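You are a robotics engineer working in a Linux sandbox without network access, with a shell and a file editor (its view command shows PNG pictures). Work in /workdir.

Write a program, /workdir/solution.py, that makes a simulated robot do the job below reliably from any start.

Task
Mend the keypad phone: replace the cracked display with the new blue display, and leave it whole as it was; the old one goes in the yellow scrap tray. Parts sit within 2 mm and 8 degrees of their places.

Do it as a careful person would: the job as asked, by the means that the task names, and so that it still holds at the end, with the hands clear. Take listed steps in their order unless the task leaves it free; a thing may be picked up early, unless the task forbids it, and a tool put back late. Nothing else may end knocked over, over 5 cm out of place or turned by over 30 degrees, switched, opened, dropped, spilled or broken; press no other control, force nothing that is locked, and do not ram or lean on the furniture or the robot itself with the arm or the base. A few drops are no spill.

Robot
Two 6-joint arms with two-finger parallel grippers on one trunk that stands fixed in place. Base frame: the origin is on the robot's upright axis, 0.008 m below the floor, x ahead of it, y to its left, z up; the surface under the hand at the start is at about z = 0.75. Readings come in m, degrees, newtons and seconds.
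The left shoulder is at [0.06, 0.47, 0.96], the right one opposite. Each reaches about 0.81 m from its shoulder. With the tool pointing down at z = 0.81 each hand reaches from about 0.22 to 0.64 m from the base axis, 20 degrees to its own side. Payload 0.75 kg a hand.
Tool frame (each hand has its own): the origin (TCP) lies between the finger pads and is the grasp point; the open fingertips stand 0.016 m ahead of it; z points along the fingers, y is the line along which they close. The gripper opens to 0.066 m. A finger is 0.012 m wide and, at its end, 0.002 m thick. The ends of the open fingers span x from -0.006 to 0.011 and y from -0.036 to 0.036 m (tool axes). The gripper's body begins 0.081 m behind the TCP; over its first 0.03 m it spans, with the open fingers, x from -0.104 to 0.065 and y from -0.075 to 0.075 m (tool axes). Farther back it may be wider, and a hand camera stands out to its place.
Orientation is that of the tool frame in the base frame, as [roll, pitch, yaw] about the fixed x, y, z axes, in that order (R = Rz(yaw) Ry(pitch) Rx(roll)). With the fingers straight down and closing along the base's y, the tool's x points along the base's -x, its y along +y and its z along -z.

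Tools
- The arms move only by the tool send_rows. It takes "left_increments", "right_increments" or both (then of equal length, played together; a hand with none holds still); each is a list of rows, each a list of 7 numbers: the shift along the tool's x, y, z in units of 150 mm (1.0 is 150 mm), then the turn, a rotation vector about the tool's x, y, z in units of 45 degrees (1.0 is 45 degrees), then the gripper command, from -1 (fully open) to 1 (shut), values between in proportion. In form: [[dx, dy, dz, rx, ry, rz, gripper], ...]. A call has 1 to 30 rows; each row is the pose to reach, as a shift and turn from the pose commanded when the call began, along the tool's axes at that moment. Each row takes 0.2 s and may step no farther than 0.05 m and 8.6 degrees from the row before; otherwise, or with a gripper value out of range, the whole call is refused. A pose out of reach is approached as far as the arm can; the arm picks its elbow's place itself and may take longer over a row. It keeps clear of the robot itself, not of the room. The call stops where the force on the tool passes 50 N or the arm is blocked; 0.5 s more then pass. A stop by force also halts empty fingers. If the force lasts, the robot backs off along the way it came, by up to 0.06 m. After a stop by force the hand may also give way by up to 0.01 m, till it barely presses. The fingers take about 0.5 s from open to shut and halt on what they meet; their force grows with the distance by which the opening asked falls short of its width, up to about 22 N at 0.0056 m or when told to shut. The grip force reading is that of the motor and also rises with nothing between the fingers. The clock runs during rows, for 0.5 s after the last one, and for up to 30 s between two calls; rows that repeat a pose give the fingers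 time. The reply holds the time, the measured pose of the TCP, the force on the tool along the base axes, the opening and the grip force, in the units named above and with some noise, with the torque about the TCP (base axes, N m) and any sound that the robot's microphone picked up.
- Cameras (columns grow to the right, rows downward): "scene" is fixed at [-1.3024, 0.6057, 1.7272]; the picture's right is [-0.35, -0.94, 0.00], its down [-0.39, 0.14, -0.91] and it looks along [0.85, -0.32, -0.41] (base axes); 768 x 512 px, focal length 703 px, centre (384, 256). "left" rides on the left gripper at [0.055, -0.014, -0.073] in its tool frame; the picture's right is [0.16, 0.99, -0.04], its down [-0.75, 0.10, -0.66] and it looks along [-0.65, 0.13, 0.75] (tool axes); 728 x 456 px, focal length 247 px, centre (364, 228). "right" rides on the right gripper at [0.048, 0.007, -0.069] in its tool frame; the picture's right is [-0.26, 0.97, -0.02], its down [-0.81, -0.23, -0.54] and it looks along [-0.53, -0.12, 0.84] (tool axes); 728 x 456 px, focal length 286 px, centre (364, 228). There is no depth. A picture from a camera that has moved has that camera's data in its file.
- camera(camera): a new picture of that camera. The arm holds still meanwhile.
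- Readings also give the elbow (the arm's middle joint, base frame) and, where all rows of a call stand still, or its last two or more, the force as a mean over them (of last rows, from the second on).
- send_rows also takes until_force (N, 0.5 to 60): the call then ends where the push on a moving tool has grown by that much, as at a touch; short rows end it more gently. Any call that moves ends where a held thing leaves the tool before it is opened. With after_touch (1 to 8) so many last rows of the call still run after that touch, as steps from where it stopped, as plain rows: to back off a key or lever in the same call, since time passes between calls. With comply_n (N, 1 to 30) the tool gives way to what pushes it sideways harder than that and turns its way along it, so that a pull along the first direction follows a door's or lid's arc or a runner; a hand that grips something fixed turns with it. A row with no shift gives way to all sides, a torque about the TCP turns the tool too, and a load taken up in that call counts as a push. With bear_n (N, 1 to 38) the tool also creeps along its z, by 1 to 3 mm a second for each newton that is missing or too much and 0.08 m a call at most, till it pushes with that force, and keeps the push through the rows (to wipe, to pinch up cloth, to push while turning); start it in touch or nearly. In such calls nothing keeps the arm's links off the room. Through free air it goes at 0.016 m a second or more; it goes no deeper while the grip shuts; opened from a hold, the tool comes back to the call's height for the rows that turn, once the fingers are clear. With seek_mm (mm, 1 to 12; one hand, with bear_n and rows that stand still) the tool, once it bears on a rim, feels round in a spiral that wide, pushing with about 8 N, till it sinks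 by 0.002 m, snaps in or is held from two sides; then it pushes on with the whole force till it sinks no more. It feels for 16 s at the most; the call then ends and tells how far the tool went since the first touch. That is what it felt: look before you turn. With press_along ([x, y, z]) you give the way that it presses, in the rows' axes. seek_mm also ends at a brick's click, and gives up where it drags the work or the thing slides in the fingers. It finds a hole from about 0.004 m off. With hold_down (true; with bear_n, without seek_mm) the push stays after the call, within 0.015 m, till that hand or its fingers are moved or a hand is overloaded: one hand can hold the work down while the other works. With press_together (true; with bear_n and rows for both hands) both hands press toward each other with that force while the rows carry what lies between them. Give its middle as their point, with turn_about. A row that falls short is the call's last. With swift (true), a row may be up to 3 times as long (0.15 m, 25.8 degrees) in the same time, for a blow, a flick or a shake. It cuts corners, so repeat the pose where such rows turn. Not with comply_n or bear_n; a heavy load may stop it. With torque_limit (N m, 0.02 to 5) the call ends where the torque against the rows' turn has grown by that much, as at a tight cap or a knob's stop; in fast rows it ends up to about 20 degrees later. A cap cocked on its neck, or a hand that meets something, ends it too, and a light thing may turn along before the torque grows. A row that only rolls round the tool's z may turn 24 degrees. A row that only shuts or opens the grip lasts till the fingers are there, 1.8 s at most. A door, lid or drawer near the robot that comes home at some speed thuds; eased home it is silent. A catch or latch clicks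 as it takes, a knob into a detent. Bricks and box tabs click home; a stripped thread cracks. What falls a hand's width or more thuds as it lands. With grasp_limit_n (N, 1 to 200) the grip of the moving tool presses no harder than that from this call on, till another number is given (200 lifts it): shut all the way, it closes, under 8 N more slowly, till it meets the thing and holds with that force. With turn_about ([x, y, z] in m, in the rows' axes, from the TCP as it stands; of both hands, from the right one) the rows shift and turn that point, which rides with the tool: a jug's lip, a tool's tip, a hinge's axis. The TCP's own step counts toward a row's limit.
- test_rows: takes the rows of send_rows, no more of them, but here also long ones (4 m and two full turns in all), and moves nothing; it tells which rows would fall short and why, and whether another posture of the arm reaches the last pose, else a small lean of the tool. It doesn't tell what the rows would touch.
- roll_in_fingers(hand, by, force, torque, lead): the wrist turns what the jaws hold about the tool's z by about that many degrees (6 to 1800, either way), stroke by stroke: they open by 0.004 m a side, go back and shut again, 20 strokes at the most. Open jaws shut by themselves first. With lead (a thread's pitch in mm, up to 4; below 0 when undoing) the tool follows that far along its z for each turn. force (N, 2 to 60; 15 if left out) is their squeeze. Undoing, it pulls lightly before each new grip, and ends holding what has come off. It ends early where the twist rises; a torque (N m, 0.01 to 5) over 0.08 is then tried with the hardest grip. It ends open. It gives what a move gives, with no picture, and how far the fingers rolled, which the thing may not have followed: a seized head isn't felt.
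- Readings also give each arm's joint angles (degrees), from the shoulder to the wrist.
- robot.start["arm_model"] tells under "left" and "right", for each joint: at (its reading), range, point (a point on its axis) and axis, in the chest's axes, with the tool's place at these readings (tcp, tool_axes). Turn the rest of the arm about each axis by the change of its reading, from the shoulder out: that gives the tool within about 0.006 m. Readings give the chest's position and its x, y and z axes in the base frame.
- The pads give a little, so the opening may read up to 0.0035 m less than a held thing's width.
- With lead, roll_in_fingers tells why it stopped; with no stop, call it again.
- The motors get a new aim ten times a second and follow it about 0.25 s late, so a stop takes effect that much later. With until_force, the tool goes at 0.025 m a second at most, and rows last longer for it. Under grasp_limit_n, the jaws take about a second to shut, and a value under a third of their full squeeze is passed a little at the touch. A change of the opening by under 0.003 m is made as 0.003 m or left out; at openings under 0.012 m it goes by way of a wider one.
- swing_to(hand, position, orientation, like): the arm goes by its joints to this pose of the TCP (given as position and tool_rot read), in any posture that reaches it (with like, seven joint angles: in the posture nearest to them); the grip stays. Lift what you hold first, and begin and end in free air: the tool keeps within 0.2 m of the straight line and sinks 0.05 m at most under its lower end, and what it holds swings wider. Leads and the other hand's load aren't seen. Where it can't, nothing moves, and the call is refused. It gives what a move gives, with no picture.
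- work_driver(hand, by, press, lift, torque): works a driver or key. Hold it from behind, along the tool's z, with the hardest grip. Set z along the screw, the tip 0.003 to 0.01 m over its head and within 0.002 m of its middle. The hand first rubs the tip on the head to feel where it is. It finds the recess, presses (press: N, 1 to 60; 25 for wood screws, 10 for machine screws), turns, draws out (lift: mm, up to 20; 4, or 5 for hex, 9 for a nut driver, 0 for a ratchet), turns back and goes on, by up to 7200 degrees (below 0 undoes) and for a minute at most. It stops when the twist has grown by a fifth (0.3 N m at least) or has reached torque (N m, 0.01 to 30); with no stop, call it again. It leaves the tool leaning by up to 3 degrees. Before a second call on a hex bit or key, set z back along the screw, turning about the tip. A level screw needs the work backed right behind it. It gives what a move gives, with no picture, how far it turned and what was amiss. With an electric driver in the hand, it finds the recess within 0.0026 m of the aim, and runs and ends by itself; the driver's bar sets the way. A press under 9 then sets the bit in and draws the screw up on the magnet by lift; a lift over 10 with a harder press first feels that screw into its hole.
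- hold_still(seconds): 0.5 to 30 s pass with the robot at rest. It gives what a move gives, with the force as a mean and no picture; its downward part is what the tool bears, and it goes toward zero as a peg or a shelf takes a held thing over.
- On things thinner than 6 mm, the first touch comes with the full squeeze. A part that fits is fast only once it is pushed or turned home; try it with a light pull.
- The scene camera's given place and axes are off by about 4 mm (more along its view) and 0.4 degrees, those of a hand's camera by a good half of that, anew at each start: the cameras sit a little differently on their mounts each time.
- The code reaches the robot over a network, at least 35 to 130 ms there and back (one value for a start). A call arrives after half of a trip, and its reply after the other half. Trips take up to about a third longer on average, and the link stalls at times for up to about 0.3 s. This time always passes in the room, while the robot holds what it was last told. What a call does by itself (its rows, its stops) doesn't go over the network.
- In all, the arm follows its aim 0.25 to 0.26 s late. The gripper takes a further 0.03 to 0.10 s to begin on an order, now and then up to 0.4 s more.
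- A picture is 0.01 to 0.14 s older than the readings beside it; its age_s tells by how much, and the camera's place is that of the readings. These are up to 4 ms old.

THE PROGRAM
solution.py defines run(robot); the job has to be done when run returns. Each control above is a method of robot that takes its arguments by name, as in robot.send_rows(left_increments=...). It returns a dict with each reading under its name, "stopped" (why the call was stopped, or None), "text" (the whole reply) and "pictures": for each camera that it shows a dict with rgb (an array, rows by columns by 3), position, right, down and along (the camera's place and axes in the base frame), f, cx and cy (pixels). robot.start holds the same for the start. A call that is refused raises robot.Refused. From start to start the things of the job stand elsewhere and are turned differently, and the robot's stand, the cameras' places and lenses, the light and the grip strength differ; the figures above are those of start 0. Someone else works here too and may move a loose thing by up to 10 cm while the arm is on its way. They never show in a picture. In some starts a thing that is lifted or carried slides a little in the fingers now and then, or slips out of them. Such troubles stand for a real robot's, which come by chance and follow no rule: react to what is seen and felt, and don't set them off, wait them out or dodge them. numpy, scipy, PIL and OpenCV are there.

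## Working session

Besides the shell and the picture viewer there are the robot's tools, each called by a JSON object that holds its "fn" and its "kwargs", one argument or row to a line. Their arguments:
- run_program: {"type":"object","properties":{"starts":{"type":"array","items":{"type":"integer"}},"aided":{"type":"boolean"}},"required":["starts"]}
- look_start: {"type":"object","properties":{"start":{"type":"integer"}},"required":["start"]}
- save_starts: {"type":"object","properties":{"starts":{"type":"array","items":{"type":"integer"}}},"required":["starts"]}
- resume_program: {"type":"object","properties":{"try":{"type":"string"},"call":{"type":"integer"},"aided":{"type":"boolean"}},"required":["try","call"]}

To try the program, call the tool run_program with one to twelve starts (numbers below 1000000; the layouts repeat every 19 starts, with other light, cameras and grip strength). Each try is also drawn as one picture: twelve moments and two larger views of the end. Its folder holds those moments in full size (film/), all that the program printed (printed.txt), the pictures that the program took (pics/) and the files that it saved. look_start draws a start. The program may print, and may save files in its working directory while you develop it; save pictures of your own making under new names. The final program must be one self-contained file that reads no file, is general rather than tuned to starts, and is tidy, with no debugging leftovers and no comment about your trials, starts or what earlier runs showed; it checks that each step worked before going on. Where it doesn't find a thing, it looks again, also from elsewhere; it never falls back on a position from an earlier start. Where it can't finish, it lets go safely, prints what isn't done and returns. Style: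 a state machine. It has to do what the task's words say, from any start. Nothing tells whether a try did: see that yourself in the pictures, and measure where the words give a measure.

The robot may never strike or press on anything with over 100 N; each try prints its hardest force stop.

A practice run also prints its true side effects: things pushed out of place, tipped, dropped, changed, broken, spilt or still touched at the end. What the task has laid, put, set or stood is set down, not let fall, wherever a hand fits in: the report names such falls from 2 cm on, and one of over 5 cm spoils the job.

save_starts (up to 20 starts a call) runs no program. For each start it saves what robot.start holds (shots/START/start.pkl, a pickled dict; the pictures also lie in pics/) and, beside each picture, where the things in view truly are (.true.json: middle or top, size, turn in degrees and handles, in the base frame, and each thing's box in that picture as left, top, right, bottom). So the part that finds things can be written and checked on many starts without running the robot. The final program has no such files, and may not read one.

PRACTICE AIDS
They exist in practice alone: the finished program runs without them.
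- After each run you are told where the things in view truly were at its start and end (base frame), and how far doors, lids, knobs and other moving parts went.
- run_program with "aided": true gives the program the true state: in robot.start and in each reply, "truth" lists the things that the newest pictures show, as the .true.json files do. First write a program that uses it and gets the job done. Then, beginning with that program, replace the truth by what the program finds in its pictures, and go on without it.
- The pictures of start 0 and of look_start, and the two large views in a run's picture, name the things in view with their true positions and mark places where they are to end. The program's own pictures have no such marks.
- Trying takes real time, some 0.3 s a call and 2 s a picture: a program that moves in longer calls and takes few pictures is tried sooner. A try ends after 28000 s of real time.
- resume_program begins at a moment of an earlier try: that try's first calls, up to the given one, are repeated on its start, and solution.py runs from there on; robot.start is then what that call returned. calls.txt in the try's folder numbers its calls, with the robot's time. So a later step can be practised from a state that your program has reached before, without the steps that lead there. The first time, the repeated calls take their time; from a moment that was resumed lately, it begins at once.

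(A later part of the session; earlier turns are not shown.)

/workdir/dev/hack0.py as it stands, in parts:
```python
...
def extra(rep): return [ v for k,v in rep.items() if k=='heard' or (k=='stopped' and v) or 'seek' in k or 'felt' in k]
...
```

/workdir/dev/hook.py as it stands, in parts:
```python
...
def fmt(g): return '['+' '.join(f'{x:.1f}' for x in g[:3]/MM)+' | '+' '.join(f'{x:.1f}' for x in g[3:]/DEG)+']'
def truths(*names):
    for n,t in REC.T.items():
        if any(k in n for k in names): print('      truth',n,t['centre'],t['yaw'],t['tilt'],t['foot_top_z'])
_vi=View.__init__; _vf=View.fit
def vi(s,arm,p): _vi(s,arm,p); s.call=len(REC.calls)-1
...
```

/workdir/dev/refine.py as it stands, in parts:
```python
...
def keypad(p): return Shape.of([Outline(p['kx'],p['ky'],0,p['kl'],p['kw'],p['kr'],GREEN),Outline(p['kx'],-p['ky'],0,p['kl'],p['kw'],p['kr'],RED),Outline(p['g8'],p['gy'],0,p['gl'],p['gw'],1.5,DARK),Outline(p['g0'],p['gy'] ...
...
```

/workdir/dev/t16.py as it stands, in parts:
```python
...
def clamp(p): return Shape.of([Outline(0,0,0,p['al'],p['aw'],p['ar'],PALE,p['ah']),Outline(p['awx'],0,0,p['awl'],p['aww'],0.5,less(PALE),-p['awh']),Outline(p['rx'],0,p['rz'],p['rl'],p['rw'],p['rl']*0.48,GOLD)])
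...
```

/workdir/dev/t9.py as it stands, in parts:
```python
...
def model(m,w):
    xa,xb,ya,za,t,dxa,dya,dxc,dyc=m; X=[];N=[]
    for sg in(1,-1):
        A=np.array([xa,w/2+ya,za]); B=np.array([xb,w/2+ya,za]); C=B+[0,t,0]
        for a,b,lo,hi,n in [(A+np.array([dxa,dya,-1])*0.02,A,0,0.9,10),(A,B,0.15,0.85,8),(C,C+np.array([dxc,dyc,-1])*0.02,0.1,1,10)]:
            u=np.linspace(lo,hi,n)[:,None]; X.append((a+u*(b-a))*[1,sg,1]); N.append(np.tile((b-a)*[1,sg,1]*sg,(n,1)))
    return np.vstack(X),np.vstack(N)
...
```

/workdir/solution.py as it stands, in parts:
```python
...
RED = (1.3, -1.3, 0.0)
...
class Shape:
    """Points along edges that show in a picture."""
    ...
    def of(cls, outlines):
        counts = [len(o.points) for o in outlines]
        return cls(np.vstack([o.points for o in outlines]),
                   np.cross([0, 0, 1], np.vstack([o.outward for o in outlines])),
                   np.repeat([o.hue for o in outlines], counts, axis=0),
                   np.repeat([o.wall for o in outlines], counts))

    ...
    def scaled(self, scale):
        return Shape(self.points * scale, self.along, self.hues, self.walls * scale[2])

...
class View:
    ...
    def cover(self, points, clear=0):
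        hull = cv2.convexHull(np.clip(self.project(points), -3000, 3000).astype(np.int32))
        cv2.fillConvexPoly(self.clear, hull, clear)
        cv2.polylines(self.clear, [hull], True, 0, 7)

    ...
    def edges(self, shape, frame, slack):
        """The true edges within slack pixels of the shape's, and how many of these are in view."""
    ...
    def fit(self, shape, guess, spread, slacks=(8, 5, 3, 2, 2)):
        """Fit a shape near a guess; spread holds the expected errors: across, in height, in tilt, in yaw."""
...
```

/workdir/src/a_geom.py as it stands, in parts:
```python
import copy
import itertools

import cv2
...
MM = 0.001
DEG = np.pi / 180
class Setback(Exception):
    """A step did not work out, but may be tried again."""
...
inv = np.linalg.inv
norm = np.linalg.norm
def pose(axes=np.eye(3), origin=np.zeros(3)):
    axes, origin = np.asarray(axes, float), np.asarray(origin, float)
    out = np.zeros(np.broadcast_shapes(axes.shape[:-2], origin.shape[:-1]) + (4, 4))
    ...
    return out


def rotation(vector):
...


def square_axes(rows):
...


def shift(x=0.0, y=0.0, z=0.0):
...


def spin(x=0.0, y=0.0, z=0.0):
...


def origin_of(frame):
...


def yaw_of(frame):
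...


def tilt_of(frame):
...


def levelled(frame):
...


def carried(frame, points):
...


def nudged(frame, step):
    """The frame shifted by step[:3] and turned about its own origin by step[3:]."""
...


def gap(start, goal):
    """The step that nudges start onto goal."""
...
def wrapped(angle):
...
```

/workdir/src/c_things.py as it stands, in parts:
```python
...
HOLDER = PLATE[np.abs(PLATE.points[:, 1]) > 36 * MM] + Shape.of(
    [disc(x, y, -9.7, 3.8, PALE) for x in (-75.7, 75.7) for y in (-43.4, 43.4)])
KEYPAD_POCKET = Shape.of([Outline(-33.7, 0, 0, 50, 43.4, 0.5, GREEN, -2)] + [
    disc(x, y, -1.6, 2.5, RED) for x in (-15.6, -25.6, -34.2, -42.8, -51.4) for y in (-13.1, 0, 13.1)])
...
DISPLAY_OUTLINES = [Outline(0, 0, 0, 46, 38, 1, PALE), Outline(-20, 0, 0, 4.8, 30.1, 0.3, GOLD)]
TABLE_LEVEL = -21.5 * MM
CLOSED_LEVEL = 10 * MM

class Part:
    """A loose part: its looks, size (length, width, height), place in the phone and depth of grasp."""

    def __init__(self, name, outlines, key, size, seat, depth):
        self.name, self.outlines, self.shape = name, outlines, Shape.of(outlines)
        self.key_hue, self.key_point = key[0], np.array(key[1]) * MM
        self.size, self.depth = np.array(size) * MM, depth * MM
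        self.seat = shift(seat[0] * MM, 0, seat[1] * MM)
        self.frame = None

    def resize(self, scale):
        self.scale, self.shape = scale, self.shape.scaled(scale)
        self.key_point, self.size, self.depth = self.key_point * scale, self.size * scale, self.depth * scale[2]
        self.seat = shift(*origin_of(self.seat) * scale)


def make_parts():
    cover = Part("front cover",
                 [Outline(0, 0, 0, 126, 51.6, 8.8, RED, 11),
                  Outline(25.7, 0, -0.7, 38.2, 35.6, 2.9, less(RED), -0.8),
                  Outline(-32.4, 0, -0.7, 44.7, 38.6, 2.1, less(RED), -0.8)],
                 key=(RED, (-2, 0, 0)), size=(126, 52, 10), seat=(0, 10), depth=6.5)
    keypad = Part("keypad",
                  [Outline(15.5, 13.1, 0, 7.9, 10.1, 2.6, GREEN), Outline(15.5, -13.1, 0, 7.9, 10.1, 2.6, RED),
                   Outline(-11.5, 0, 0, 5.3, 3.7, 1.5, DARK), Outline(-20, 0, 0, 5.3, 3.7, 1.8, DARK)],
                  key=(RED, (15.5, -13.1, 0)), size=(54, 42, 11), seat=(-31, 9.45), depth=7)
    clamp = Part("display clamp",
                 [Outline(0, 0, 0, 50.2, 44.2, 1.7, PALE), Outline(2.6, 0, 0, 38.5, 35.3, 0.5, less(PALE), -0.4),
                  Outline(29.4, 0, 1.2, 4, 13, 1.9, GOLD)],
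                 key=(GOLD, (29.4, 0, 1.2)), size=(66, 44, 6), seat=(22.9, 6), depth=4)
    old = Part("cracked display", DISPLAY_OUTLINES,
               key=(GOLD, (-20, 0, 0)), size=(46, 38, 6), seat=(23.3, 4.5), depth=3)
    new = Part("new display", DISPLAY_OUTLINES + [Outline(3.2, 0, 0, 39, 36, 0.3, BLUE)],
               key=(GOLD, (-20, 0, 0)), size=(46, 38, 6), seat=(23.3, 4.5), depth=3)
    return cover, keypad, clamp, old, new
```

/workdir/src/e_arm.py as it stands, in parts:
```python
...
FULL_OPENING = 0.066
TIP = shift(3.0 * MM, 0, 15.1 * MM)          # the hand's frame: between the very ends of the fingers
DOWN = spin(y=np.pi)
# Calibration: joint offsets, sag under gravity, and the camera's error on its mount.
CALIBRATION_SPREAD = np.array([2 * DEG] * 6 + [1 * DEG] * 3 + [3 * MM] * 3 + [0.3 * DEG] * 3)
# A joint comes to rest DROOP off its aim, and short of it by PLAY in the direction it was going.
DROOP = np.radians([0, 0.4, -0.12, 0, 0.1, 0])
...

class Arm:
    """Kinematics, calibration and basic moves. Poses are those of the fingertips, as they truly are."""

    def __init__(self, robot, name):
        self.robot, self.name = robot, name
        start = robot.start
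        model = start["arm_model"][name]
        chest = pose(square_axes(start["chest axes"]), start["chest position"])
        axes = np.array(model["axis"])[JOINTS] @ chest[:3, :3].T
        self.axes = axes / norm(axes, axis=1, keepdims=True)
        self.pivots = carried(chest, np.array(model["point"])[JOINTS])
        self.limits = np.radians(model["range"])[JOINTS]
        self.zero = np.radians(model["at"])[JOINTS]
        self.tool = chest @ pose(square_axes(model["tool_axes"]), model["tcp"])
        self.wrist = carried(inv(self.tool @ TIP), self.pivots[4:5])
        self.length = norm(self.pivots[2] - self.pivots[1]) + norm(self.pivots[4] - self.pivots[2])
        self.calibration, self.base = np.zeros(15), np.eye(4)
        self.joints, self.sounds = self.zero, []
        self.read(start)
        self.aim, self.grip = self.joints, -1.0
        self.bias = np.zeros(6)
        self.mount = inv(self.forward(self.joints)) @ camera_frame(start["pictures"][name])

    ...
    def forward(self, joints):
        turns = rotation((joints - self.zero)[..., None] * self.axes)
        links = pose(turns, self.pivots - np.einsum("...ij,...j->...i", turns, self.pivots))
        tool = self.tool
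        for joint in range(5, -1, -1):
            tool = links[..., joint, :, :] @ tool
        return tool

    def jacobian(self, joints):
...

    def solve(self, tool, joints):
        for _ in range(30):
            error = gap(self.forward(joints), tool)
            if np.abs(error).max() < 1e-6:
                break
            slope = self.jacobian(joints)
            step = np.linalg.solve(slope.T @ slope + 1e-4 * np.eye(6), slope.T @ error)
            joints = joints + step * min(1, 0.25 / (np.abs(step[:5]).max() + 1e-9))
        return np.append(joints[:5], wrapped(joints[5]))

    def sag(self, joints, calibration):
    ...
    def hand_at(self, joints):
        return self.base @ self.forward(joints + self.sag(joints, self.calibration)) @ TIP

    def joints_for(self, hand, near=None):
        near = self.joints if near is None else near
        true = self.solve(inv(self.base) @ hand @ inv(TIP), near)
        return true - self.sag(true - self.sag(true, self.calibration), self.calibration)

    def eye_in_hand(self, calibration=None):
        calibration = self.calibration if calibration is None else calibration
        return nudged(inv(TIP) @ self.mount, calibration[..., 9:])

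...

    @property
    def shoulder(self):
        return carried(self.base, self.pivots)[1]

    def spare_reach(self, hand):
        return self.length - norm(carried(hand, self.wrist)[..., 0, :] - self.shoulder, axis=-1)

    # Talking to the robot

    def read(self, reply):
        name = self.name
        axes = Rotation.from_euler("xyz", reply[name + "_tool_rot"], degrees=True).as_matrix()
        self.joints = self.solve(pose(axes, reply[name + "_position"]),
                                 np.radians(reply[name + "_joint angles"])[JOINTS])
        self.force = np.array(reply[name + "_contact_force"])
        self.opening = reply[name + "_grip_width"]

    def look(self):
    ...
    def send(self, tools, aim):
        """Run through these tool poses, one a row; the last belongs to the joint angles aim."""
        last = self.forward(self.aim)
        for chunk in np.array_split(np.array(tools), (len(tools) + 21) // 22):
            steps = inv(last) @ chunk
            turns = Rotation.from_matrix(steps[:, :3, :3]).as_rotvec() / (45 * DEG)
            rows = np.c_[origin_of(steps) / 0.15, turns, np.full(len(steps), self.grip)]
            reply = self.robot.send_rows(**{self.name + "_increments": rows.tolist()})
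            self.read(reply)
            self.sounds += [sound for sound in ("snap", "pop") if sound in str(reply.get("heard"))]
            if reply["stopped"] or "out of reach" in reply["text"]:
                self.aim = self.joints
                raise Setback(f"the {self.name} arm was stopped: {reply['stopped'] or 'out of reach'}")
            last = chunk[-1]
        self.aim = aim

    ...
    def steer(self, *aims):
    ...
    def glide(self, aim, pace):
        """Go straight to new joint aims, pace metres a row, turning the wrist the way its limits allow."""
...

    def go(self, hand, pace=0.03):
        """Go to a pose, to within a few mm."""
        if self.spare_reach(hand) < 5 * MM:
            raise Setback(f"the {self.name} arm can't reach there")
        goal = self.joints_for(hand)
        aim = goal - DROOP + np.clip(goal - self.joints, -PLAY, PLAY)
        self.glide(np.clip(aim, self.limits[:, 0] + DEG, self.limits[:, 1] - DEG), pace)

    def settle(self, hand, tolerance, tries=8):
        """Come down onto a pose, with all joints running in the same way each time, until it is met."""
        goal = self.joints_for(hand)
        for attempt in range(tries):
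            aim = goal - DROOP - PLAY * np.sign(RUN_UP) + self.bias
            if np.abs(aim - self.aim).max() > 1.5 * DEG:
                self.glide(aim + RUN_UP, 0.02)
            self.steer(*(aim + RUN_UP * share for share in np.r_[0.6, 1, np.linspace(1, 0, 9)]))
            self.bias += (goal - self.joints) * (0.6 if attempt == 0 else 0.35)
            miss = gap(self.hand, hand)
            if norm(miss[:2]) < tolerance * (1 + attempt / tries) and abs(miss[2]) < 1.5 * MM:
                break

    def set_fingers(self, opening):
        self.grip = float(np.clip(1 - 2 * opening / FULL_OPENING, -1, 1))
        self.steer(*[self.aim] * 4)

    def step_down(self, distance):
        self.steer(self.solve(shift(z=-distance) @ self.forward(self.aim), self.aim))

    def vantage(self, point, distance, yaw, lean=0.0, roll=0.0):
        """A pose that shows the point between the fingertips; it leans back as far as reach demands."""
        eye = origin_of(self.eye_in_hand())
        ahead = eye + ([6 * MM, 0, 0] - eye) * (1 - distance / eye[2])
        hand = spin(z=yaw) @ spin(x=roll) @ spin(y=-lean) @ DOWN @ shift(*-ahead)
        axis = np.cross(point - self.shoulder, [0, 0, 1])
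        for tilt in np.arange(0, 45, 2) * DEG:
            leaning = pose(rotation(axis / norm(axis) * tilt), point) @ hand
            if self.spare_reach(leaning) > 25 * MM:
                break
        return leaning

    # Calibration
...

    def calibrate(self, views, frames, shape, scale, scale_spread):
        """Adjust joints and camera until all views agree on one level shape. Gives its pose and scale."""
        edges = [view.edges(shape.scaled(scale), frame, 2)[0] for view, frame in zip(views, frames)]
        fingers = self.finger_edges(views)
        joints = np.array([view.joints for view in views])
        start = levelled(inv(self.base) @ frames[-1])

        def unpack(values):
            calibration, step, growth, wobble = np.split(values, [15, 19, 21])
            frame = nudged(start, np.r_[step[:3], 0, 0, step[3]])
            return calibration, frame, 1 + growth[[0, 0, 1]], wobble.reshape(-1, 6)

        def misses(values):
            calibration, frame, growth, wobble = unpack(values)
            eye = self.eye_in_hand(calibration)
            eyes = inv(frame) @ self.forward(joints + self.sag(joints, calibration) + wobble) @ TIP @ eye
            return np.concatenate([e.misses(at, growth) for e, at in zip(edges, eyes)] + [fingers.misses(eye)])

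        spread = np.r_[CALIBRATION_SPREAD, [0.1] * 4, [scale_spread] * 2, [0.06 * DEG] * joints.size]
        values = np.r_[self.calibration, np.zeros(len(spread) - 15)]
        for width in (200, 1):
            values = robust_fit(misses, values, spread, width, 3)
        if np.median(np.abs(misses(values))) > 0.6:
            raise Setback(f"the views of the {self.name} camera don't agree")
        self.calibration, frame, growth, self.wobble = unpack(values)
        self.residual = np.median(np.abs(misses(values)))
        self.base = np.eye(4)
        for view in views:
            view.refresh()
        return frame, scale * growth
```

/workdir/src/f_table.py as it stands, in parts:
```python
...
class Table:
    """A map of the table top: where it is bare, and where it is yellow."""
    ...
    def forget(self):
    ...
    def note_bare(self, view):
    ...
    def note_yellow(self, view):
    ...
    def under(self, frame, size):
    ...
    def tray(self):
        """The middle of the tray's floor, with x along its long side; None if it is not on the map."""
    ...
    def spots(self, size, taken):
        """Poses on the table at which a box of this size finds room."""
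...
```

View /workdir/tmp/m0.png

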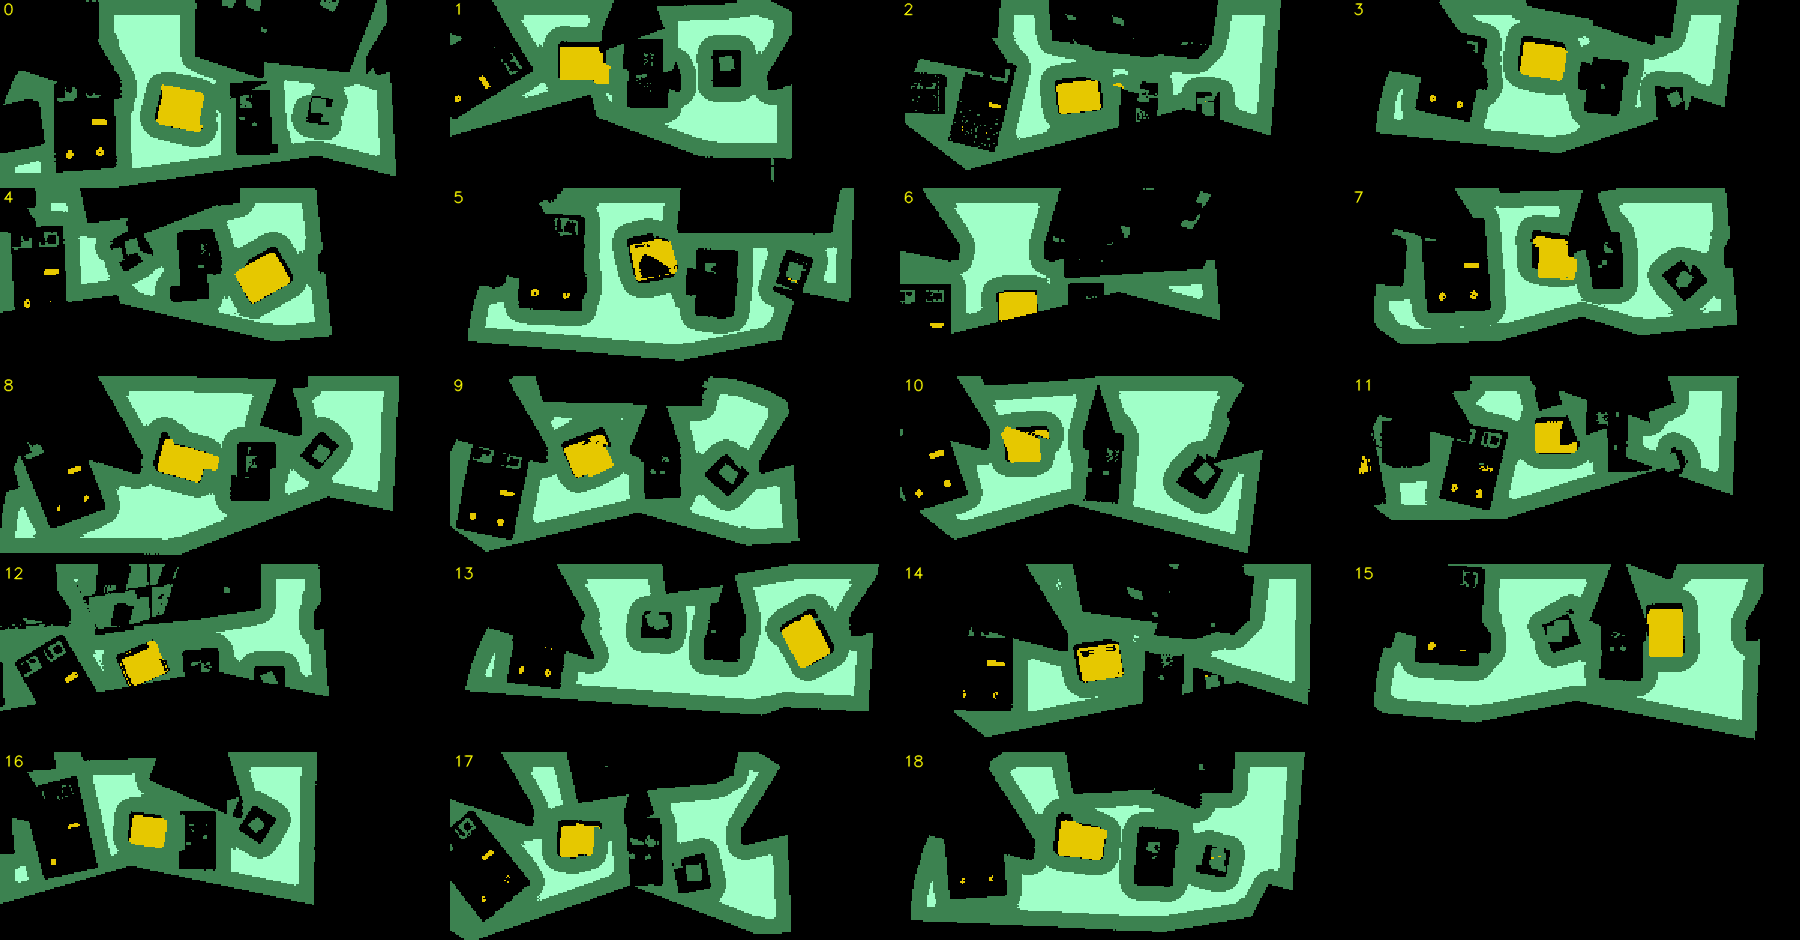

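```bash
cd /workdir && python - <<'E'
import re
s=open('src/e_arm.py').read()
head=s[:s.index('# A joint comes to rest DROOP')]
head+='''# A joint comes to rest about DROOP off its aim, and short of it by PLAY in the direction it was going.
DROOP = np.radians([0, 0.7, -0.2, 0, 0.1, 0])
PLAY = np.radians([0.13, 0.8, 0.25, 0.22, 0.2, 0.2])
STIFFNESS = np.array([150, 280, 250, 100, 150, 30])     # N m per radian
# Turns per metre of rise for the joints that an upright move would leave idle within their play.
IDLE_TURNS = np.radians([16, 0, -40, 0, 0, 24])
RUN_UP = 14 * MM
STEP = 2 * MM


'''
s=head+s[s.index('class Arm:'):]
s=s.replace('''        self.tool = chest @ pose(square_axes(model["tool_axes"]), model["tcp"])
        self.wrist = carried(inv(self.tool @ TIP), self.pivots[4:5])''','''        self.rest = chest @ pose(square_axes(model["tool_axes"]), model["tcp"]) @ TIP
        self.wrist = carried(inv(self.rest), self.pivots[4:5])''')
s=s.replace('''        self.aim, self.grip = self.joints, -1.0
        self.bias = np.zeros(6)
''','''        self.aim, self.grip, self.droop = self.joints, -1.0, DROOP
        self.goal = self.foot = self.rise = self.give = None
''')
s=s.replace('''        tool = self.tool
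        for joint in range(5, -1, -1):
            tool = links[..., joint, :, :] @ tool
        return tool
''','''        hand = self.rest
        for joint in range(5, -1, -1):
            hand = links[..., joint, :, :] @ hand
        return hand
''')
s=s.replace('tools','hands').replace('def solve(self, tool, joints)','def solve(self, hand, joints)').replace('gap(self.forward(joints), tool)','gap(self.forward(joints), hand)')
s=s.replace('self.sag(joints, self.calibration)) @ TIP','self.sag(joints, self.calibration))').replace('inv(self.base) @ hand @ inv(TIP)','inv(self.base) @ hand').replace('nudged(inv(TIP) @ self.mount','nudged(self.mount')
s=s.replace('reply[name + "_position"]),','reply[name + "_position"]) @ TIP,').replace('steps = inv(last) @ chunk','steps = TIP @ inv(last) @ chunk @ inv(TIP)').replace('+ wobble) @ TIP @ eye','+ wobble) @ eye').replace('these tool poses','these poses')
s=s.replace('''        self.calibration, frame, growth, self.wobble = unpack(values)
        self.residual = np.median(np.abs(misses(values)))
''','''        self.calibration, frame, growth, _ = unpack(values)
        self.residual = np.median(np.abs(misses(values)))  #DEV
''')
a=s.index('    def go(self, hand'); b=s.index('    def vantage(')
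s=s[:a]+'''    def go(self, hand, pace=0.03):
        """Go to a pose, to within a few mm."""
        if self.spare_reach(hand) < 5 * MM:
            raise Setback(f"the {self.name} arm can't reach there")
        goal = self.joints_for(hand)
        aim = goal - self.droop + np.clip(goal - self.joints, -PLAY, PLAY)
        self.glide(np.clip(aim, self.limits[:, 0] + DEG, self.limits[:, 1] - DEG), pace)

    def set_fingers(self, opening):
        self.grip = float(np.clip(1 - 2 * opening / FULL_OPENING, -1, 1))
        self.steer(*[self.aim] * 4)

    # Fine moves, along the upright line through a goal

    def aim_at(self, goal):
        self.goal, self.foot = goal, self.joints_for(goal)
        slope = self.jacobian(self.foot)[:3]
        self.rise = IDLE_TURNS.copy()
        self.rise[[1, 3, 4]] = np.linalg.solve(slope[:, [1, 3, 4]], [0, 0, 1] - slope @ IDLE_TURNS)
        self.give = slope[2] / STIFFNESS

    @property
    def height(self):
        return self.hand[2, 3] - self.goal[2, 3]

    @property
    def off_line(self):
        return norm(gap(self.hand, self.goal)[:2])

    def on_line(self, height, way):
        """The aim that brings the hand to this height, going up (way 1) or down (way -1)."""
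        return self.foot + height * self.rise - self.droop + way * PLAY * np.sign(self.rise)

    def settle(self, height, tolerance, tries=6):
        """Come down to this height, the same way each time, and learn the droop until the line is met."""
        for attempt in range(tries):
            if self.off_line > 5 * MM or abs(self.height - height) > RUN_UP:
                self.glide(self.on_line(height + RUN_UP, 1), 0.02)
            self.steer(*[self.on_line(height + share * RUN_UP, 1) for share in (0.3, 0.7, 1)],
                       *[self.on_line(height + share * RUN_UP, -1) for share in np.linspace(1, 0, 8)])
            error = self.joints - self.foot - height * self.rise
            self.droop = self.droop + np.clip(error, -DEG, DEG) * (0.7 if self.off_line > 1.5 * MM else 0.3)
            dbg('settle', self, height)  #DEV
            if self.off_line < tolerance * (1 + attempt / tries) and abs(self.height - height) < 2 * MM:
                break

    def creep(self, height, force):
        """Go to this height in short steps, leaning straight on what is in the way with up to this force."""
        way, effort = np.sign(height - self.height), 0.0
        while way * (height - self.height) > 0.4 * MM and effort <= force and abs(self.force[2]) < 40:
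            start = self.height
            step = min(way * (height - start), STEP)
            self.steer(self.on_line(start + way * step, way) + way * effort * self.give)
            dbg('creep %.1f' % effort, self, start + way * step)  #DEV
            effort = max(effort + (step - way * (self.height - start)) / STEP * (1.5 + effort / 4), 0)

'''+s[b:]
s=s.replace('''    # Talking to the robot
''','''    def strain(self, hands):
        """How awkward each of these poses is for fine work; infinite where it can't be done."""
        outward = (origin_of(hands) - self.shoulder)[..., :2]
        twist = np.abs(wrapped(np.arctan2(-hands[..., 1, 0], -hands[..., 0, 0])
                               - np.arctan2(outward[..., 1], outward[..., 0])))
        spare = self.spare_reach(hands)
        clear = carried(hands, GRIPPER_CORNERS)[..., 0].min(-1) > TRUNK_FRONT
        return np.where(clear & (spare > 20 * MM) & (twist < 163 * DEG),
                        (40 * MM / np.maximum(spare, MM)) ** 2 + (1 + hands[..., 0, 0]), np.inf)

    # Talking to the robot
''')
s=s.replace('''DOWN = spin(y=np.pi)
''','''DOWN = spin(y=np.pi)
GRIPPER_CORNERS = np.array([(-107, 0, -110), (62, 0, -110), (35, 75, -110), (35, -75, -110)]) * MM
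TRUNK_FRONT = 0.19
''')
open('src/e_arm.py','w').write(s)

s=open('src/c_things.py').read()
a=s.index('class Part:'); b=s.index('def make_parts')
s=s[:a]+'''class Part:
    """A loose part: its looks, size (length, width, height), seat in the phone, depth of grasp and kind of fit."""

    def __init__(self, name, scale, outlines, key, size, seat, depth, clicks=False):
        self.name, self.clicks, self.shape = name, clicks, Shape.of(outlines).scaled(scale)
        self.key = key[0], np.multiply(key[1], scale) * MM
        self.size, self.depth = np.multiply(size, scale) * MM, depth * scale[2] * MM
        self.seat = shift(*np.multiply((seat[0], 0, seat[1]), scale) * MM)
        self.seated = self.shape.moved(self.seat)
        self.frame = None
        self.shape.tag = name  #DEV

    def grasp(self, quarters, lean):
        """The hand in the part's frame, turned by so many quarters and leaning about the line of the pinch."""
        return shift(z=4.9 * MM * abs(np.sin(lean)) - self.depth) @ spin(z=quarters * np.pi / 2) @ spin(y=-lean) @ DOWN

    def corners(self):
        return carried(self.frame, self.size * list(itertools.product((-0.5, 0.5), (-0.5, 0.5), (-1, 0))))


'''+s[b:]
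s=s.replace('def make_parts():','def make_parts(scale):')
for n in ["front cover","keypad","display clamp","cracked display","new display"]: s=s.replace(f'Part("{n}",',f'Part("{n}", scale,')
s=s.replace('depth=6.5)','depth=6.5, clicks=True)').replace('depth=4)','depth=4, clicks=True)').replace('depth=7)','depth=7.7)')
open('src/c_things.py','w').write(s)
E
cat > src/g_job.py <<'E'
# ---------------------------------------------------------------- the job

# Expected errors of a guessed pose: across, in height, in tilt and in yaw.
ROUGH = (15 * MM, 20 * MM, 3 * DEG, 10 * DEG)
LYING = (6 * MM, 6 * MM, 0.7 * DEG, 8 * DEG)
LOOSE = (3 * MM, 3 * MM, 4 * DEG, 4 * DEG)
CLOSE = (2 * MM, 2 * MM, 0.5 * DEG, 1 * DEG)
# Views of the closed phone for calibration: distance, yaw, lean and roll.
FAR_VIEWS = [(0.14, 0, 0, 0), (0.12, 40, 5, 0), (0.12, -40, 5, 0)]
NEAR_VIEWS = [(0.06, -60, 0, 0), (0.06, 0, 0, 14), (0.07, 0, 20, 0), (0.06, 0, 0, -14), (0.06, 60, 0, 0)]
CARRY_HEIGHT = 44 * MM
TOUCH, PULL, PUSH = 2.5, 30, 36         # newtons
MOST_SETBACKS = 7


class Place(enum.Enum):
    TABLE = "on the table"
    TRAY = "in the scrap tray"
    PHONE = "in the phone"


class State(enum.Enum):
    FIND_PHONE, CALIBRATE, SURVEY, PLAN, TAKE, PARK, SCRAP, INSERT, PRESS, CHECK, NEXT, RECOVER, SEARCH, FINISH, GIVE_UP, END = range(16)


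class Job:
    """The state machine: each state is the method of its name, and gives the next state."""

    def __init__(self, robot):
        self.robot = robot
        self.arms = [Arm(robot, "left"), Arm(robot, "right")]
        self.high = min(arm.hand[2, 3] for arm in self.arms)
        self.set_scale(np.array([0.97, 0.97, 0.88]))
        self.main = self.arm = self.phone = self.table = self.tray = self.board = None
        self.grasp = self.width = self.then = None
        self.setbacks = 0

    def set_scale(self, scale):
        self.scale = scale
        self.cover, self.keypad, self.clamp, self.old, self.new = self.parts = make_parts(scale)
        self.closed = HOLDER.scaled(scale) + self.cover.seated + self.keypad.seated
        self.todo = [(self.cover, Place.TABLE), (self.keypad, Place.TABLE), (self.clamp, Place.TABLE),
                     (self.old, Place.TRAY), (self.new, Place.PHONE), (self.clamp, Place.PHONE),
                     (self.keypad, Place.PHONE), (self.cover, Place.PHONE)]

    @property
    def part(self):
        return self.todo[0][0]

    def run(self):
        state = State.FIND_PHONE
        while state is not State.END:
            dbg_state(self, state)  #DEV
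            try:
                state = getattr(self, state.name.lower())()
            except (Setback, self.robot.Refused) as trouble:
                print(f"Setback: {trouble}")
                self.setbacks += 1
                if state in (State.FINISH, State.GIVE_UP):
                    state = State.END
                elif self.setbacks > MOST_SETBACKS:
                    state = State.GIVE_UP
                else:
                    state = State.FIND_PHONE if self.board is None else State.RECOVER

    # Getting about

    def withdraw(self, arm):
        aside = shift(0.30, 0.75 * arm.shoulder[1], self.high) @ DOWN
        if norm(gap(arm.hand, aside)[:3]) > 0.03:
            arm.go(shift(z=np.clip(self.high - 0.2 - arm.hand[2, 3], 0.03, 0.08)) @ arm.hand)
            arm.go(aside, pace=0.04)

    def use(self, arm):
        self.arm = arm
        self.withdraw(self.arms[arm is self.arms[0]])

    def travel(self, goal, above=20 * MM):
        """Go low over the things to a point above the goal."""
        arm, level = self.arm, self.table.height + CARRY_HEIGHT
        if arm.hand[2, 3] < level - 3 * MM:
            arm.go(shift(z=level - arm.hand[2, 3]) @ arm.hand, pace=0.008)
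        arm.go(shift(z=max(level - goal[2, 3], above)) @ goal, pace=0.02)
        arm.aim_at(goal)

    def overviews(self, arm):
        self.use(arm)
        for y in (0.02, 0.18, 0.34):
            arm.go(shift(0.29, np.sign(arm.shoulder[1]) * y, self.table.height + 0.22) @ spin(y=10 * DEG) @ DOWN)
            yield arm.look()

    # Finding things

    def sight_phone(self, view, heights, near, radius):
        return view.search(self.closed, (RED, np.array([0, 0, CLOSED_LEVEL])), heights, near, radius, ROUGH)

    def first_views(self):
        for arm in self.arms:
            yield arm.look()
        for x, y in ((0.24, 0.05), (0.24, 0.16), (0.34, 0.05)):
            for arm in self.arms:
                self.use(arm)
                arm.go(shift(x, np.sign(arm.shoulder[1]) * y, self.high) @ DOWN)
                yield arm.look()

    def find_phone(self):
        for view in self.first_views():
            sighting = self.sight_phone(view, self.high - np.arange(0.14, 0.40, 0.02), np.array([0.4, 0]), 0.35)
            if sighting:
                self.phone = levelled(sighting.frame)
                self.arms.sort(key=lambda arm: norm(arm.shoulder - origin_of(self.phone)))
                self.main = self.arms[0]
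                return State.CALIBRATE
        raise Setback("the phone is not to be seen")

    def study_phone(self, arm):
        """Calibrate an arm on the closed phone, whose size is measured on the way. Gives the phone's pose."""
        self.use(arm)
        phone, views, frames = self.phone, [], []
        heading = np.arctan2(*(origin_of(phone) - arm.shoulder)[1::-1])
        for plan in (FAR_VIEWS, NEAR_VIEWS):
            for distance, yaw, lean, roll in plan:
                arm.go(arm.vantage(origin_of(phone), distance, heading / 3 + yaw * DEG, lean * DEG, roll * DEG))
                view = arm.look()
                sighting = view.fit(self.closed, phone, ROUGH) or self.sight_phone(
                    view, phone[2, 3] + np.arange(-0.04, 0.06, 0.012), origin_of(phone), 0.1)
                if sighting:
                    views.append(view)
                    frames.append(sighting.frame)
                    phone = levelled(sighting.frame)
            if len(views) < len(plan) - 1:
                raise Setback(f"the {arm.name} camera lost sight of the phone")
            for _ in range(2):
                phone, growth = arm.calibrate(views, frames, self.closed)
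                self.set_scale(self.scale * growth)
                frames = [view.fit(self.closed, phone, CLOSE).frame for view in views]
        print('   ', arm.name, 'res %.2f' % arm.residual, len(views), 'scale', self.scale * 100, 'phone', origin_of(phone) / MM)  #DEV
        return phone

    def calibrate(self):
        helper = self.arms[1]
        self.phone = seen_by_helper = self.study_phone(helper)
        self.phone = self.study_phone(self.main)
        helper.base = self.phone @ inv(seen_by_helper)
        self.table = Table(self.phone[2, 3] + TABLE_LEVEL * self.scale[2])
        for part in self.parts:
            part.frame = self.phone @ part.seat
        return State.SURVEY

    def spot(self, view, part, near, radius):
        """Look for a part that lies on the table or on something low."""
        heights = self.table.height + part.size[2] + np.array([0, 10, 20, 30]) * MM
        return view.search(part.shape, part.key, heights, near, radius, LYING)

    def map_table(self):
        views = [view for arm in sorted(self.arms, key=lambda arm: arm is not self.arm) for view in self.overviews(arm)]
        self.table.forget()
        for view in views:
            self.table.note_bare(view)
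            self.table.note_yellow(view)
        self.tray = self.table.tray()
        dbg_map(self)  #DEV
        if self.tray is None:
            raise Setback("the scrap tray is not to be seen")
        return views

    def find_in(self, views, part):
        found = list(filter(None, (self.spot(view, part, origin_of(view.hand), 0.32) for view in views)))
        if not found:
            raise Setback(f"the {part.name} is not to be seen")
        part.frame = levelled(max(found, key=lambda sighting: sighting.matched * sighting.in_view).frame)

    def survey(self):
        self.find_in(self.map_table(), self.new)
        self.board = self.new.frame
        return State.PLAN

    def search(self):
        self.find_in(self.map_table(), self.part)
        return State.PLAN

    # Choosing

    def tray_poses(self, arm, grasp):
        """The best pose for the cracked display in the tray, and its cost."""
        yaws = np.arange(0, 360, 15) * DEG
        frames = self.tray @ shift(z=self.old.size[2]) @ pose(rotation(yaws[:, None] * [0, 0, 1]))
        across = (inv(self.tray) @ frames @ grasp)[:, 1, 1] ** 2
        costs = arm.strain(frames @ grasp) + 1.5 * across
        return frames[costs.argmin()], costs.min()

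    def plan(self):
        """Choose arm and grasp; where none serves for the whole way, the part goes by way of the table."""
        part, place = self.todo[0]
        options = []
        square = part.size[0] < FULL_OPENING - 12 * MM and part is not self.keypad
        for arm, quarters, lean in itertools.product(self.arms, range(0, 4, 1 if square else 2), range(-24, 25, 4)):
            grasp = part.grasp(quarters, lean * DEG)
            cost = arm.strain(part.frame @ grasp) + (lean / 10) ** 2 + (quarters > 0)
            if arm is not self.main and norm(gap(part.frame, self.phone @ part.seat)[:3]) < 10 * MM:
                continue
            options.append((cost + 12, arm, quarters, grasp, State.PARK))
            if place is Place.TRAY:
                options.append((cost + self.tray_poses(arm, grasp)[1], arm, quarters, grasp, State.SCRAP))
            if place is Place.PHONE and arm is self.main and quarters == 0:
                options.append((cost + arm.strain(self.phone @ part.seat @ grasp), arm, 0, grasp, State.INSERT))
        cost, arm, quarters, self.grasp, self.then = min(options, key=lambda option: option[0])
        if np.isinf(cost):
            raise Setback(f"the {part.name} is out of reach")
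        print('   ', arm.name, 'cost %.1f' % cost, 'quarters', quarters, 'lean %.0f' % (180 - tilt_of(self.grasp) / DEG), self.then)  #DEV
        self.width = part.size[1 - quarters % 2]
        self.use(arm)
        return State.TAKE

    def free_spot(self):
        """A pose for the part on the bare table, within reach of the arm that needs it next."""
        part, place = self.todo[0]
        table = self.table
        taken = table.under(self.phone, HOLDER_SIZE * self.scale) | table.under(self.board, 2 * self.new.size)
        taken |= np.roll(~table.bare & (table.points[..., 0] > self.phone[0, 3] + 0.08), -9, axis=0)
        for other in self.parts:
            if other is not part:
                taken |= table.under(other.frame, other.size)
        taker = self.main
        if place is Place.TRAY:
            taker = min(self.arms, key=lambda arm: norm(arm.shoulder - origin_of(self.tray)))
        for margin in (16 * MM, 6 * MM, 0):
            room = part.size + 14 * MM + margin + 24 * MM * np.abs(self.grasp[:3, 1])
            frames = table.spots(room, taken) @ shift(z=part.size[2])
            way = origin_of(frames) - origin_of(self.phone)
            costs = (self.arm.strain(frames @ self.grasp) + 8 * norm(way, axis=1)
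                     + np.minimum(*(taker.strain(frames @ part.grasp(0, lean * DEG)) + lean / 10 for lean in (0, 12))))
            if place is Place.TABLE:
                costs += 3 * np.isfinite(self.arms[1].strain(frames @ part.grasp(0, 20 * DEG)))
            if np.isfinite(costs).any() and costs.min() < (np.inf if margin == 0 else 7):
                print('    spot', origin_of(frames[costs.argmin()]) / MM, 'yaw %.0f cost %.1f margin %.0f' % (yaw_of(frames[costs.argmin()]) / DEG, costs.min(), margin / MM))  #DEV
                return frames[costs.argmin()]
        raise Setback(f"there is no room for the {part.name} on the table")

    # Handling

    def holding(self):
        return self.arm.grip > 0.99 and self.arm.opening > self.width / 2

    def expect_held(self):
        if not self.holding():
            raise Setback(f"the {self.part.name} slipped out of the fingers")

    def release(self):
        arm = self.arm
        self.part.frame = levelled(arm.hand @ inv(self.grasp))
        arm.set_fingers(arm.opening + 8 * MM)
        arm.steer(*[arm.on_line(arm.height + rise * MM, 1) for rise in (2, 6, 10, 14)])

    def take(self):
        arm, part = self.arm, self.part
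        self.travel(part.frame @ self.grasp, above=35 * MM)
        arm.set_fingers(self.width + 14 * MM)
        for clearance in (7 * MM, 3 * MM):
            view = arm.look()
            sighting = view.fit(part.shape, part.frame, LYING) or self.spot(view, part, origin_of(part.frame), 0.14)
            if not sighting:
                raise Setback(f"the {part.name} is not where it was")
            moved = gap(part.frame, sighting.frame)
            dbg_fit('take', part.frame, sighting)  #DEV
            part.frame = levelled(sighting.frame)
            if norm(moved[:3]) > 15 * MM or abs(moved[5]) > 15 * DEG:
                return State.PLAN
            arm.aim_at(part.frame @ self.grasp)
            if arm.off_line > 0.8 * MM or arm.height > part.depth + RUN_UP:
                arm.settle(part.depth + clearance, 0.8 * MM)
        arm.creep(0, TOUCH)
        if arm.height > 1.5 * MM:
            raise Setback(f"the fingers didn't get down beside the {part.name}")
        arm.set_fingers(0)
        print('    width %.1f for %.1f' % (arm.opening / MM, self.width / MM), fmt(gap(arm.goal, arm.hand)))  #DEV
        if abs(arm.opening - self.width) > 4 * MM:
            arm.set_fingers(self.width + 14 * MM)
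            raise Setback(f"the fingers didn't shut on the {part.name}")
        self.grasp = inv(part.frame) @ arm.hand
        arm.aim_at(arm.hand)
        arm.creep(part.size[2], PULL)
        if arm.height < 3 * MM:
            self.release()
            raise Setback(f"the {part.name} doesn't come off")
        self.expect_held()
        return self.then

    def set_down(self, frame):
        arm = self.arm
        self.travel(frame @ self.grasp)
        self.expect_held()
        arm.settle(10 * MM, 2.5 * MM)
        arm.creep(-8 * MM, TOUCH)
        self.expect_held()
        print('    touch', fmt(gap(arm.goal, arm.hand)), arm.force)  #DEV
        if arm.height > 5 * MM:
            raise Setback(f"something is in the way of the {self.part.name}")
        self.release()

    def park(self):
        self.set_down(self.free_spot())
        return State.NEXT if self.todo[0][1] is Place.TABLE else State.PLAN

    def scrap(self):
        arm = self.arm
        for _ in range(4):
            self.travel(self.tray_poses(arm, self.grasp)[0] @ self.grasp, above=45 * MM)
            self.table.note_yellow(arm.look())
            before, self.tray = self.tray, self.table.tray()
            dbg_map(self)  #DEV
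            if self.tray is None:
                self.tray = before
                raise Setback("the scrap tray is not where it was")
            frame, cost = self.tray_poses(arm, self.grasp)
            if np.isinf(cost):
                return State.PARK
            if norm(gap(before, self.tray)[:3]) < 12 * MM:
                break
        self.set_down(frame)
        return State.NEXT

    def marks(self, part):
        """What shows where the phone's body is while this part goes in."""
        if part is self.cover:
            return HOLDER.scaled(self.scale)
        return self.clamp.seated if part is self.keypad else KEYPAD_POCKET.scaled(self.scale)

    def insert(self):
        arm, part = self.arm, self.part
        self.travel(self.phone @ part.seat @ self.grasp)
        arm.settle(part.size[2] + 6 * MM, 1 * MM)
        self.expect_held()
        view = arm.look()
        held = view.fit(part.shape, view.hand @ inv(self.grasp), LOOSE)
        dbg_fit('held', view.hand @ inv(self.grasp), held)  #DEV
        if not held:
            raise Setback(f"the {part.name} has shifted in the fingers")
        part.frame, self.grasp = held.frame, inv(held.frame) @ view.hand
        view.cover(part.corners())
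        body = view.fit(self.marks(part), self.phone, CLOSE, (4, 3, 2, 2))
        dbg_fit('body', self.phone, body)  #DEV
        if body and part is not self.cover:
            self.phone = body.frame
        arm.aim_at(self.phone @ part.seat @ self.grasp)
        arm.sounds.clear()
        for attempt in range(6):
            arm.settle(5 * MM, 0.5 * MM)
            arm.creep(-2 * MM, TOUCH)
            print('    peck', fmt(gap(arm.goal, arm.hand)), arm.force, arm.sounds)  #DEV
            if arm.height < (1.5 if part.clicks else 0.6) * MM:
                break
        if part.clicks and "snap" not in arm.sounds:
            arm.creep(-2 * MM, 20)
            print('    push', fmt(gap(arm.goal, arm.hand)), arm.force, arm.sounds)  #DEV
        self.release()
        return State.CHECK

    def check(self):
        arm, part = self.arm, self.part
        arm.set_fingers(FULL_OPENING)
        view = arm.look()
        body = view.fit(self.marks(part), self.phone, CLOSE, (4, 3, 2, 2))
        dbg_fit('body', self.phone, body)  #DEV
        sighting = view.fit(part.shape, body.frame @ part.seat, LOOSE)
        dbg_fit('check', body.frame @ part.seat, sighting); truths('body', part.name[-6:])  #DEV
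        if body:
            self.phone = body.frame
        return State.NEXT

    def next(self):
        self.todo.pop(0)
        self.setbacks = 0
        return State.PLAN if self.todo else State.FINISH

    def recover(self):
        self.arm.go(shift(z=20 * MM) @ self.arm.hand, pace=0.005)
        if self.holding():
            return State.PARK
        return State.SEARCH

    def finish(self):
        for arm in self.arms:
            self.withdraw(arm)
        return State.END

    def give_up(self):
        print("Not done: " + "; ".join(f"{part.name} {place.value}" for part, place in self.todo))
        return State.FINISH


def run(robot):
    Job(robot).run()
E
python - <<'E'
s=open('/workdir/src/e_arm.py').read()
s=s.replace('def calibrate(self, views, frames, shape, scale, scale_spread):','def calibrate(self, views, frames, shape):').replace('Gives its pose and scale.','Gives its pose and growth.').replace('view.edges(shape.scaled(scale), frame, 2)','view.edges(shape, frame, 2)').replace('[0.1] * 4, [scale_spread] * 2,','[0.1] * 6,').replace('return frame, scale * growth','return frame, growth')
open('/workdir/src/e_arm.py','w').write(s)
s=open('/workdir/src/c_things.py').read()
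s=s.replace('TABLE_LEVEL =','HOLDER_SIZE = np.array([170, 105, 10]) * MM\nTABLE_LEVEL =')
open('/workdir/src/c_things.py','w').write(s)
s=open('/workdir/src/a_geom.py').read()
s=s.replace('import copy\n','import copy\nimport enum\n')
open('/workdir/src/a_geom.py','w').write(s)
s=open('/workdir/dev/hook.py').read()
s=s.replace('_vi=View','''def dbg(t,a,h): print('        .',len(REC.calls)-1,t,'%.1f'%(h/MM),fmt(gap(a.goal,a.hand)),a.force)
def dbg_fit(t,g,s): print('    #%d'%(len(REC.calls)-1),t,fmt(gap(np.eye(4),inv(g)@s.frame)),'view %.2f match %.2f'%(s.in_view,s.matched)); REC.fits[-1]['use']=t
def dbg_state(J,s): print('#%d'%(len(REC.calls)-1),s.name,J.todo[0][0].name if J.todo else '')
def dbg_map(J):
    REC.extra.setdefault('maps',[]).append((J.table.bare.copy(),J.table.yellow.astype(np.int8)))
    if J.tray is not None: print('    tray',origin_of(J.tray)/MM,round(yaw_of(J.tray)/DEG))
_vi=View''')
open('/workdir/dev/hook.py','w').write(s)
E
cat > dev/x0.py <<'E'
def main(robot):
    Job(robot).run()
E
cat > dev/build.sh <<'E'
#!/bin/bash
# build.sh            -> final solution.py (lines marked #DEV dropped); build.sh x0 -> dev build with dev/hook.py + dev/x0.py
cd /workdir
if [ -z "$1" ]; then cat src/[a-z]_*.py | grep -v '#DEV' > solution.py; else cat src/[a-z]_*.py dev/hook.py dev/$1.py > solution.py; fi
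python -m py_compile solution.py && wc -l solution.py
E
dev/build.sh x0
```

```text
1148 solution.py
```

{"fn": "run_program", "kwargs": {
  "starts": [0,3],
  "aided": true
}}

```text
start 0: the program ran to its end; ended at 13 s after 9 calls; force stops 0; side effects: none; picture: runs/016_start0/film.png
truly, at the start (base frame, m): new blue display middle [0.4, -0.235, 0.766], turned 83.0 degrees; white keypad middle [0.35, -0.061, 0.775], turned -88.0 degrees; keypad phone body middle [0.381, -0.06, 0.766], turned -88.0 degrees; steel display clamp middle [0.406, -0.059, 0.774], turned -88.0 degrees; red front cover middle [0.381, -0.06, 0.776], turned -88.0 degrees; cracked display middle [0.404, -0.059, 0.772], turned -88.0 degrees; scrap top [0.406, 0.135, 0.754], turned -101.0 degrees; spare part board middle [0.401, -0.233, 0.756], turned -100.0 degrees; leaflet middle [0.615, -0.121, 0.9], turned -98.0 degrees; yellow scrap tray middle [0.406, 0.135, 0.762], turned -101.0 degrees; brass thumb nut middle [0.29, 0.352, 0.765], turned -84.0 degrees; yellow screen adapter middle [0.372, 0.361, 0.768], turned -84.0 degrees
truly, at the end (base frame, m): new blue display middle [0.4, -0.235, 0.766], turned 83.0 degrees; white keypad middle [0.35, -0.061, 0.775], turned -88.0 degrees; keypad phone body middle [0.381, -0.06, 0.766], turned -88.0 degrees; steel display clamp middle [0.406, -0.059, 0.774], turned -88.0 degrees; red front cover middle [0.381, -0.06, 0.776], turned -88.0 degrees; cracked display middle [0.404, -0.059, 0.772], turned -88.0 degrees; scrap top [0.406, 0.135, 0.754], turned -101.0 degrees; yellow scrap tray middle [0.406, 0.135, 0.762], turned -101.0 degrees; spare part board middle [0.401, -0.233, 0.756], turned -100.0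 degrees; leaflet middle [0.615, -0.121, 0.9], turned -98.0 degrees; brass thumb nut middle [0.29, 0.352, 0.765], turned -84.0 degrees; yellow screen adapter middle [0.372, 0.361, 0.768], turned -84.0 degrees
#0 FIND_PHONE front cover
#1 CALIBRATE front cover
Traceback (most recent call last):
  File "solution.py", line 1143, in run
    try: main(REC)
         ~~~~^^^^^
  File "solution.py", line 1148, in main
    Job(robot).run()
    ~~~~~~~~~~~~~~^^
  File "solution.py", line 770, in run
    state = getattr(self, state.name.lower())()
  File "solution.py", line 857, in calibrate
    self.phone = seen_by_helper = self.study_phone(helper)
                                  ~~~~~~~~~~~~~~~~^^^^^^^^
  File "solution.py", line 849, in study_phone
    phone, growth = arm.calibrate(views, frames, self.closed)
                    ~~~~~~~~~~~~~^^^^^^^^^^^^^^^^^^^^^^^^^^^^
  File "solution.py", line 619, in calibrate
    fingers = self.finger_edges(views)
  File "solution.py", line 608, in finger_edges
    offsets = np.array(list(iterhands.product(range(-6, 7), range(-6, 7), range(-14, 15, 2)))) * MM
                            ^^^^^^^^^
NameError: name 'iterhands' is not defined
calls 10 pictures 4 real s 10

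start 3: the program ran to its end; ended at 12 s after 9 calls; force stops 0; side effects: none; picture: runs/016_start3/film.png
truly, at the start (base frame, m): new blue display middle [0.397, -0.268, 0.699], turned -62.0 degrees; white keypad middle [0.409, -0.084, 0.705], turned -96.0 degrees; keypad phone body middle [0.437, -0.087, 0.698], turned -96.0 degrees; red front cover middle [0.437, -0.087, 0.705], turned -96.0 degrees; cracked display middle [0.457, -0.09, 0.703], turned -96.0 degrees; scrap top [0.494, 0.075, 0.689], turned -98.0 degrees; spare part board middle [0.397, -0.265, 0.691], turned -85.0 degrees; yellow scrap tray middle [0.494, 0.075, 0.695], turned -98.0 degrees; brass thumb nut middle [0.379, 0.289, 0.698], turned -103.0 degrees; yellow screen adapter middle [0.446, 0.274, 0.7], turned -103.0 degrees; leaflet middle [0.687, -0.082, 0.802], turned -99.0 degrees; blue processor board middle [0.518, 0.258, 0.698], turned -103.0 degrees; fixture parts board middle [0.454, 0.308, 0.691], turned -103.0 degrees; brass thumb nut middle [0.393, 0.355, 0.698], turned -103.0 degrees; red power adapter middle [0.461, 0.34, 0.7], turned -103.0 degrees; green radio board middle [0.532, 0.324, 0.698], turned -103.0 degrees
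truly, at the end (base frame, m): new blue display middle [0.397, -0.268, 0.699], turned -62.0 degrees; white keypad middle [0.409, -0.084, 0.705], turned -96.0 degrees; keypad phone body middle [0.437, -0.087, 0.698], turned -96.0 degrees; steel display clamp middle [0.46, -0.09, 0.704], turned -96.0 degrees; red front cover middle [0.437, -0.087, 0.705], turned -96.0 degrees; cracked display middle [0.457, -0.09, 0.703], turned -96.0 degrees; scrap top [0.494, 0.075, 0.689], turned -98.0 degrees; yellow scrap tray middle [0.494, 0.075, 0.695], turned -98.0 degrees; spare part board middle [0.397, -0.265, 0.691], turned -85.0 degrees; leaflet middle [0.687, -0.082, 0.802], turned -99.0 degrees; yellow screen adapter middle [0.446, 0.274, 0.7], turned -103.0 degrees; blue processor board middle [0.518, 0.258, 0.698], turned -103.0 degrees; brass thumb nut middle [0.379, 0.289, 0.698], turned -103.0 degrees; fixture parts board middle [0.454, 0.308, 0.691], turned -103.0 degrees; red power adapter middle [0.461, 0.34, 0.7], turned -103.0 degrees; green radio board middle [0.532, 0.324, 0.698], turned -103.0 degrees
#0 FIND_PHONE front cover
#1 CALIBRATE front cover
Traceback (most recent call last):
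  File "solution.py", line 1143, in run
    try: main(REC)
         ~~~~^^^^^
  File "solution.py", line 1148, in main
    Job(robot).run()
    ~~~~~~~~~~~~~~^^
  File "solution.py", line 770, in run
    state = getattr(self, state.name.lower())()
  File "solution.py", line 857, in calibrate
    self.phone = seen_by_helper = self.study_phone(helper)
                                  ~~~~~~~~~~~~~~~~^^^^^^^^
  File "solution.py", line 849, in study_phone
    phone, growth = arm.calibrate(views, frames, self.closed)
                    ~~~~~~~~~~~~~^^^^^^^^^^^^^^^^^^^^^^^^^^^^
  File "solution.py", line 619, in calibrate
    fingers = self.finger_edges(views)
  File "solution.py", line 608, in finger_edges
    offsets = np.array(list(iterhands.product(range(-6, 7), range(-6, 7), range(-14, 15, 2)))) * MM
                            ^^^^^^^^^
NameError: name 'iterhands' is not defined
calls 10 pictures 4 real s 8
```

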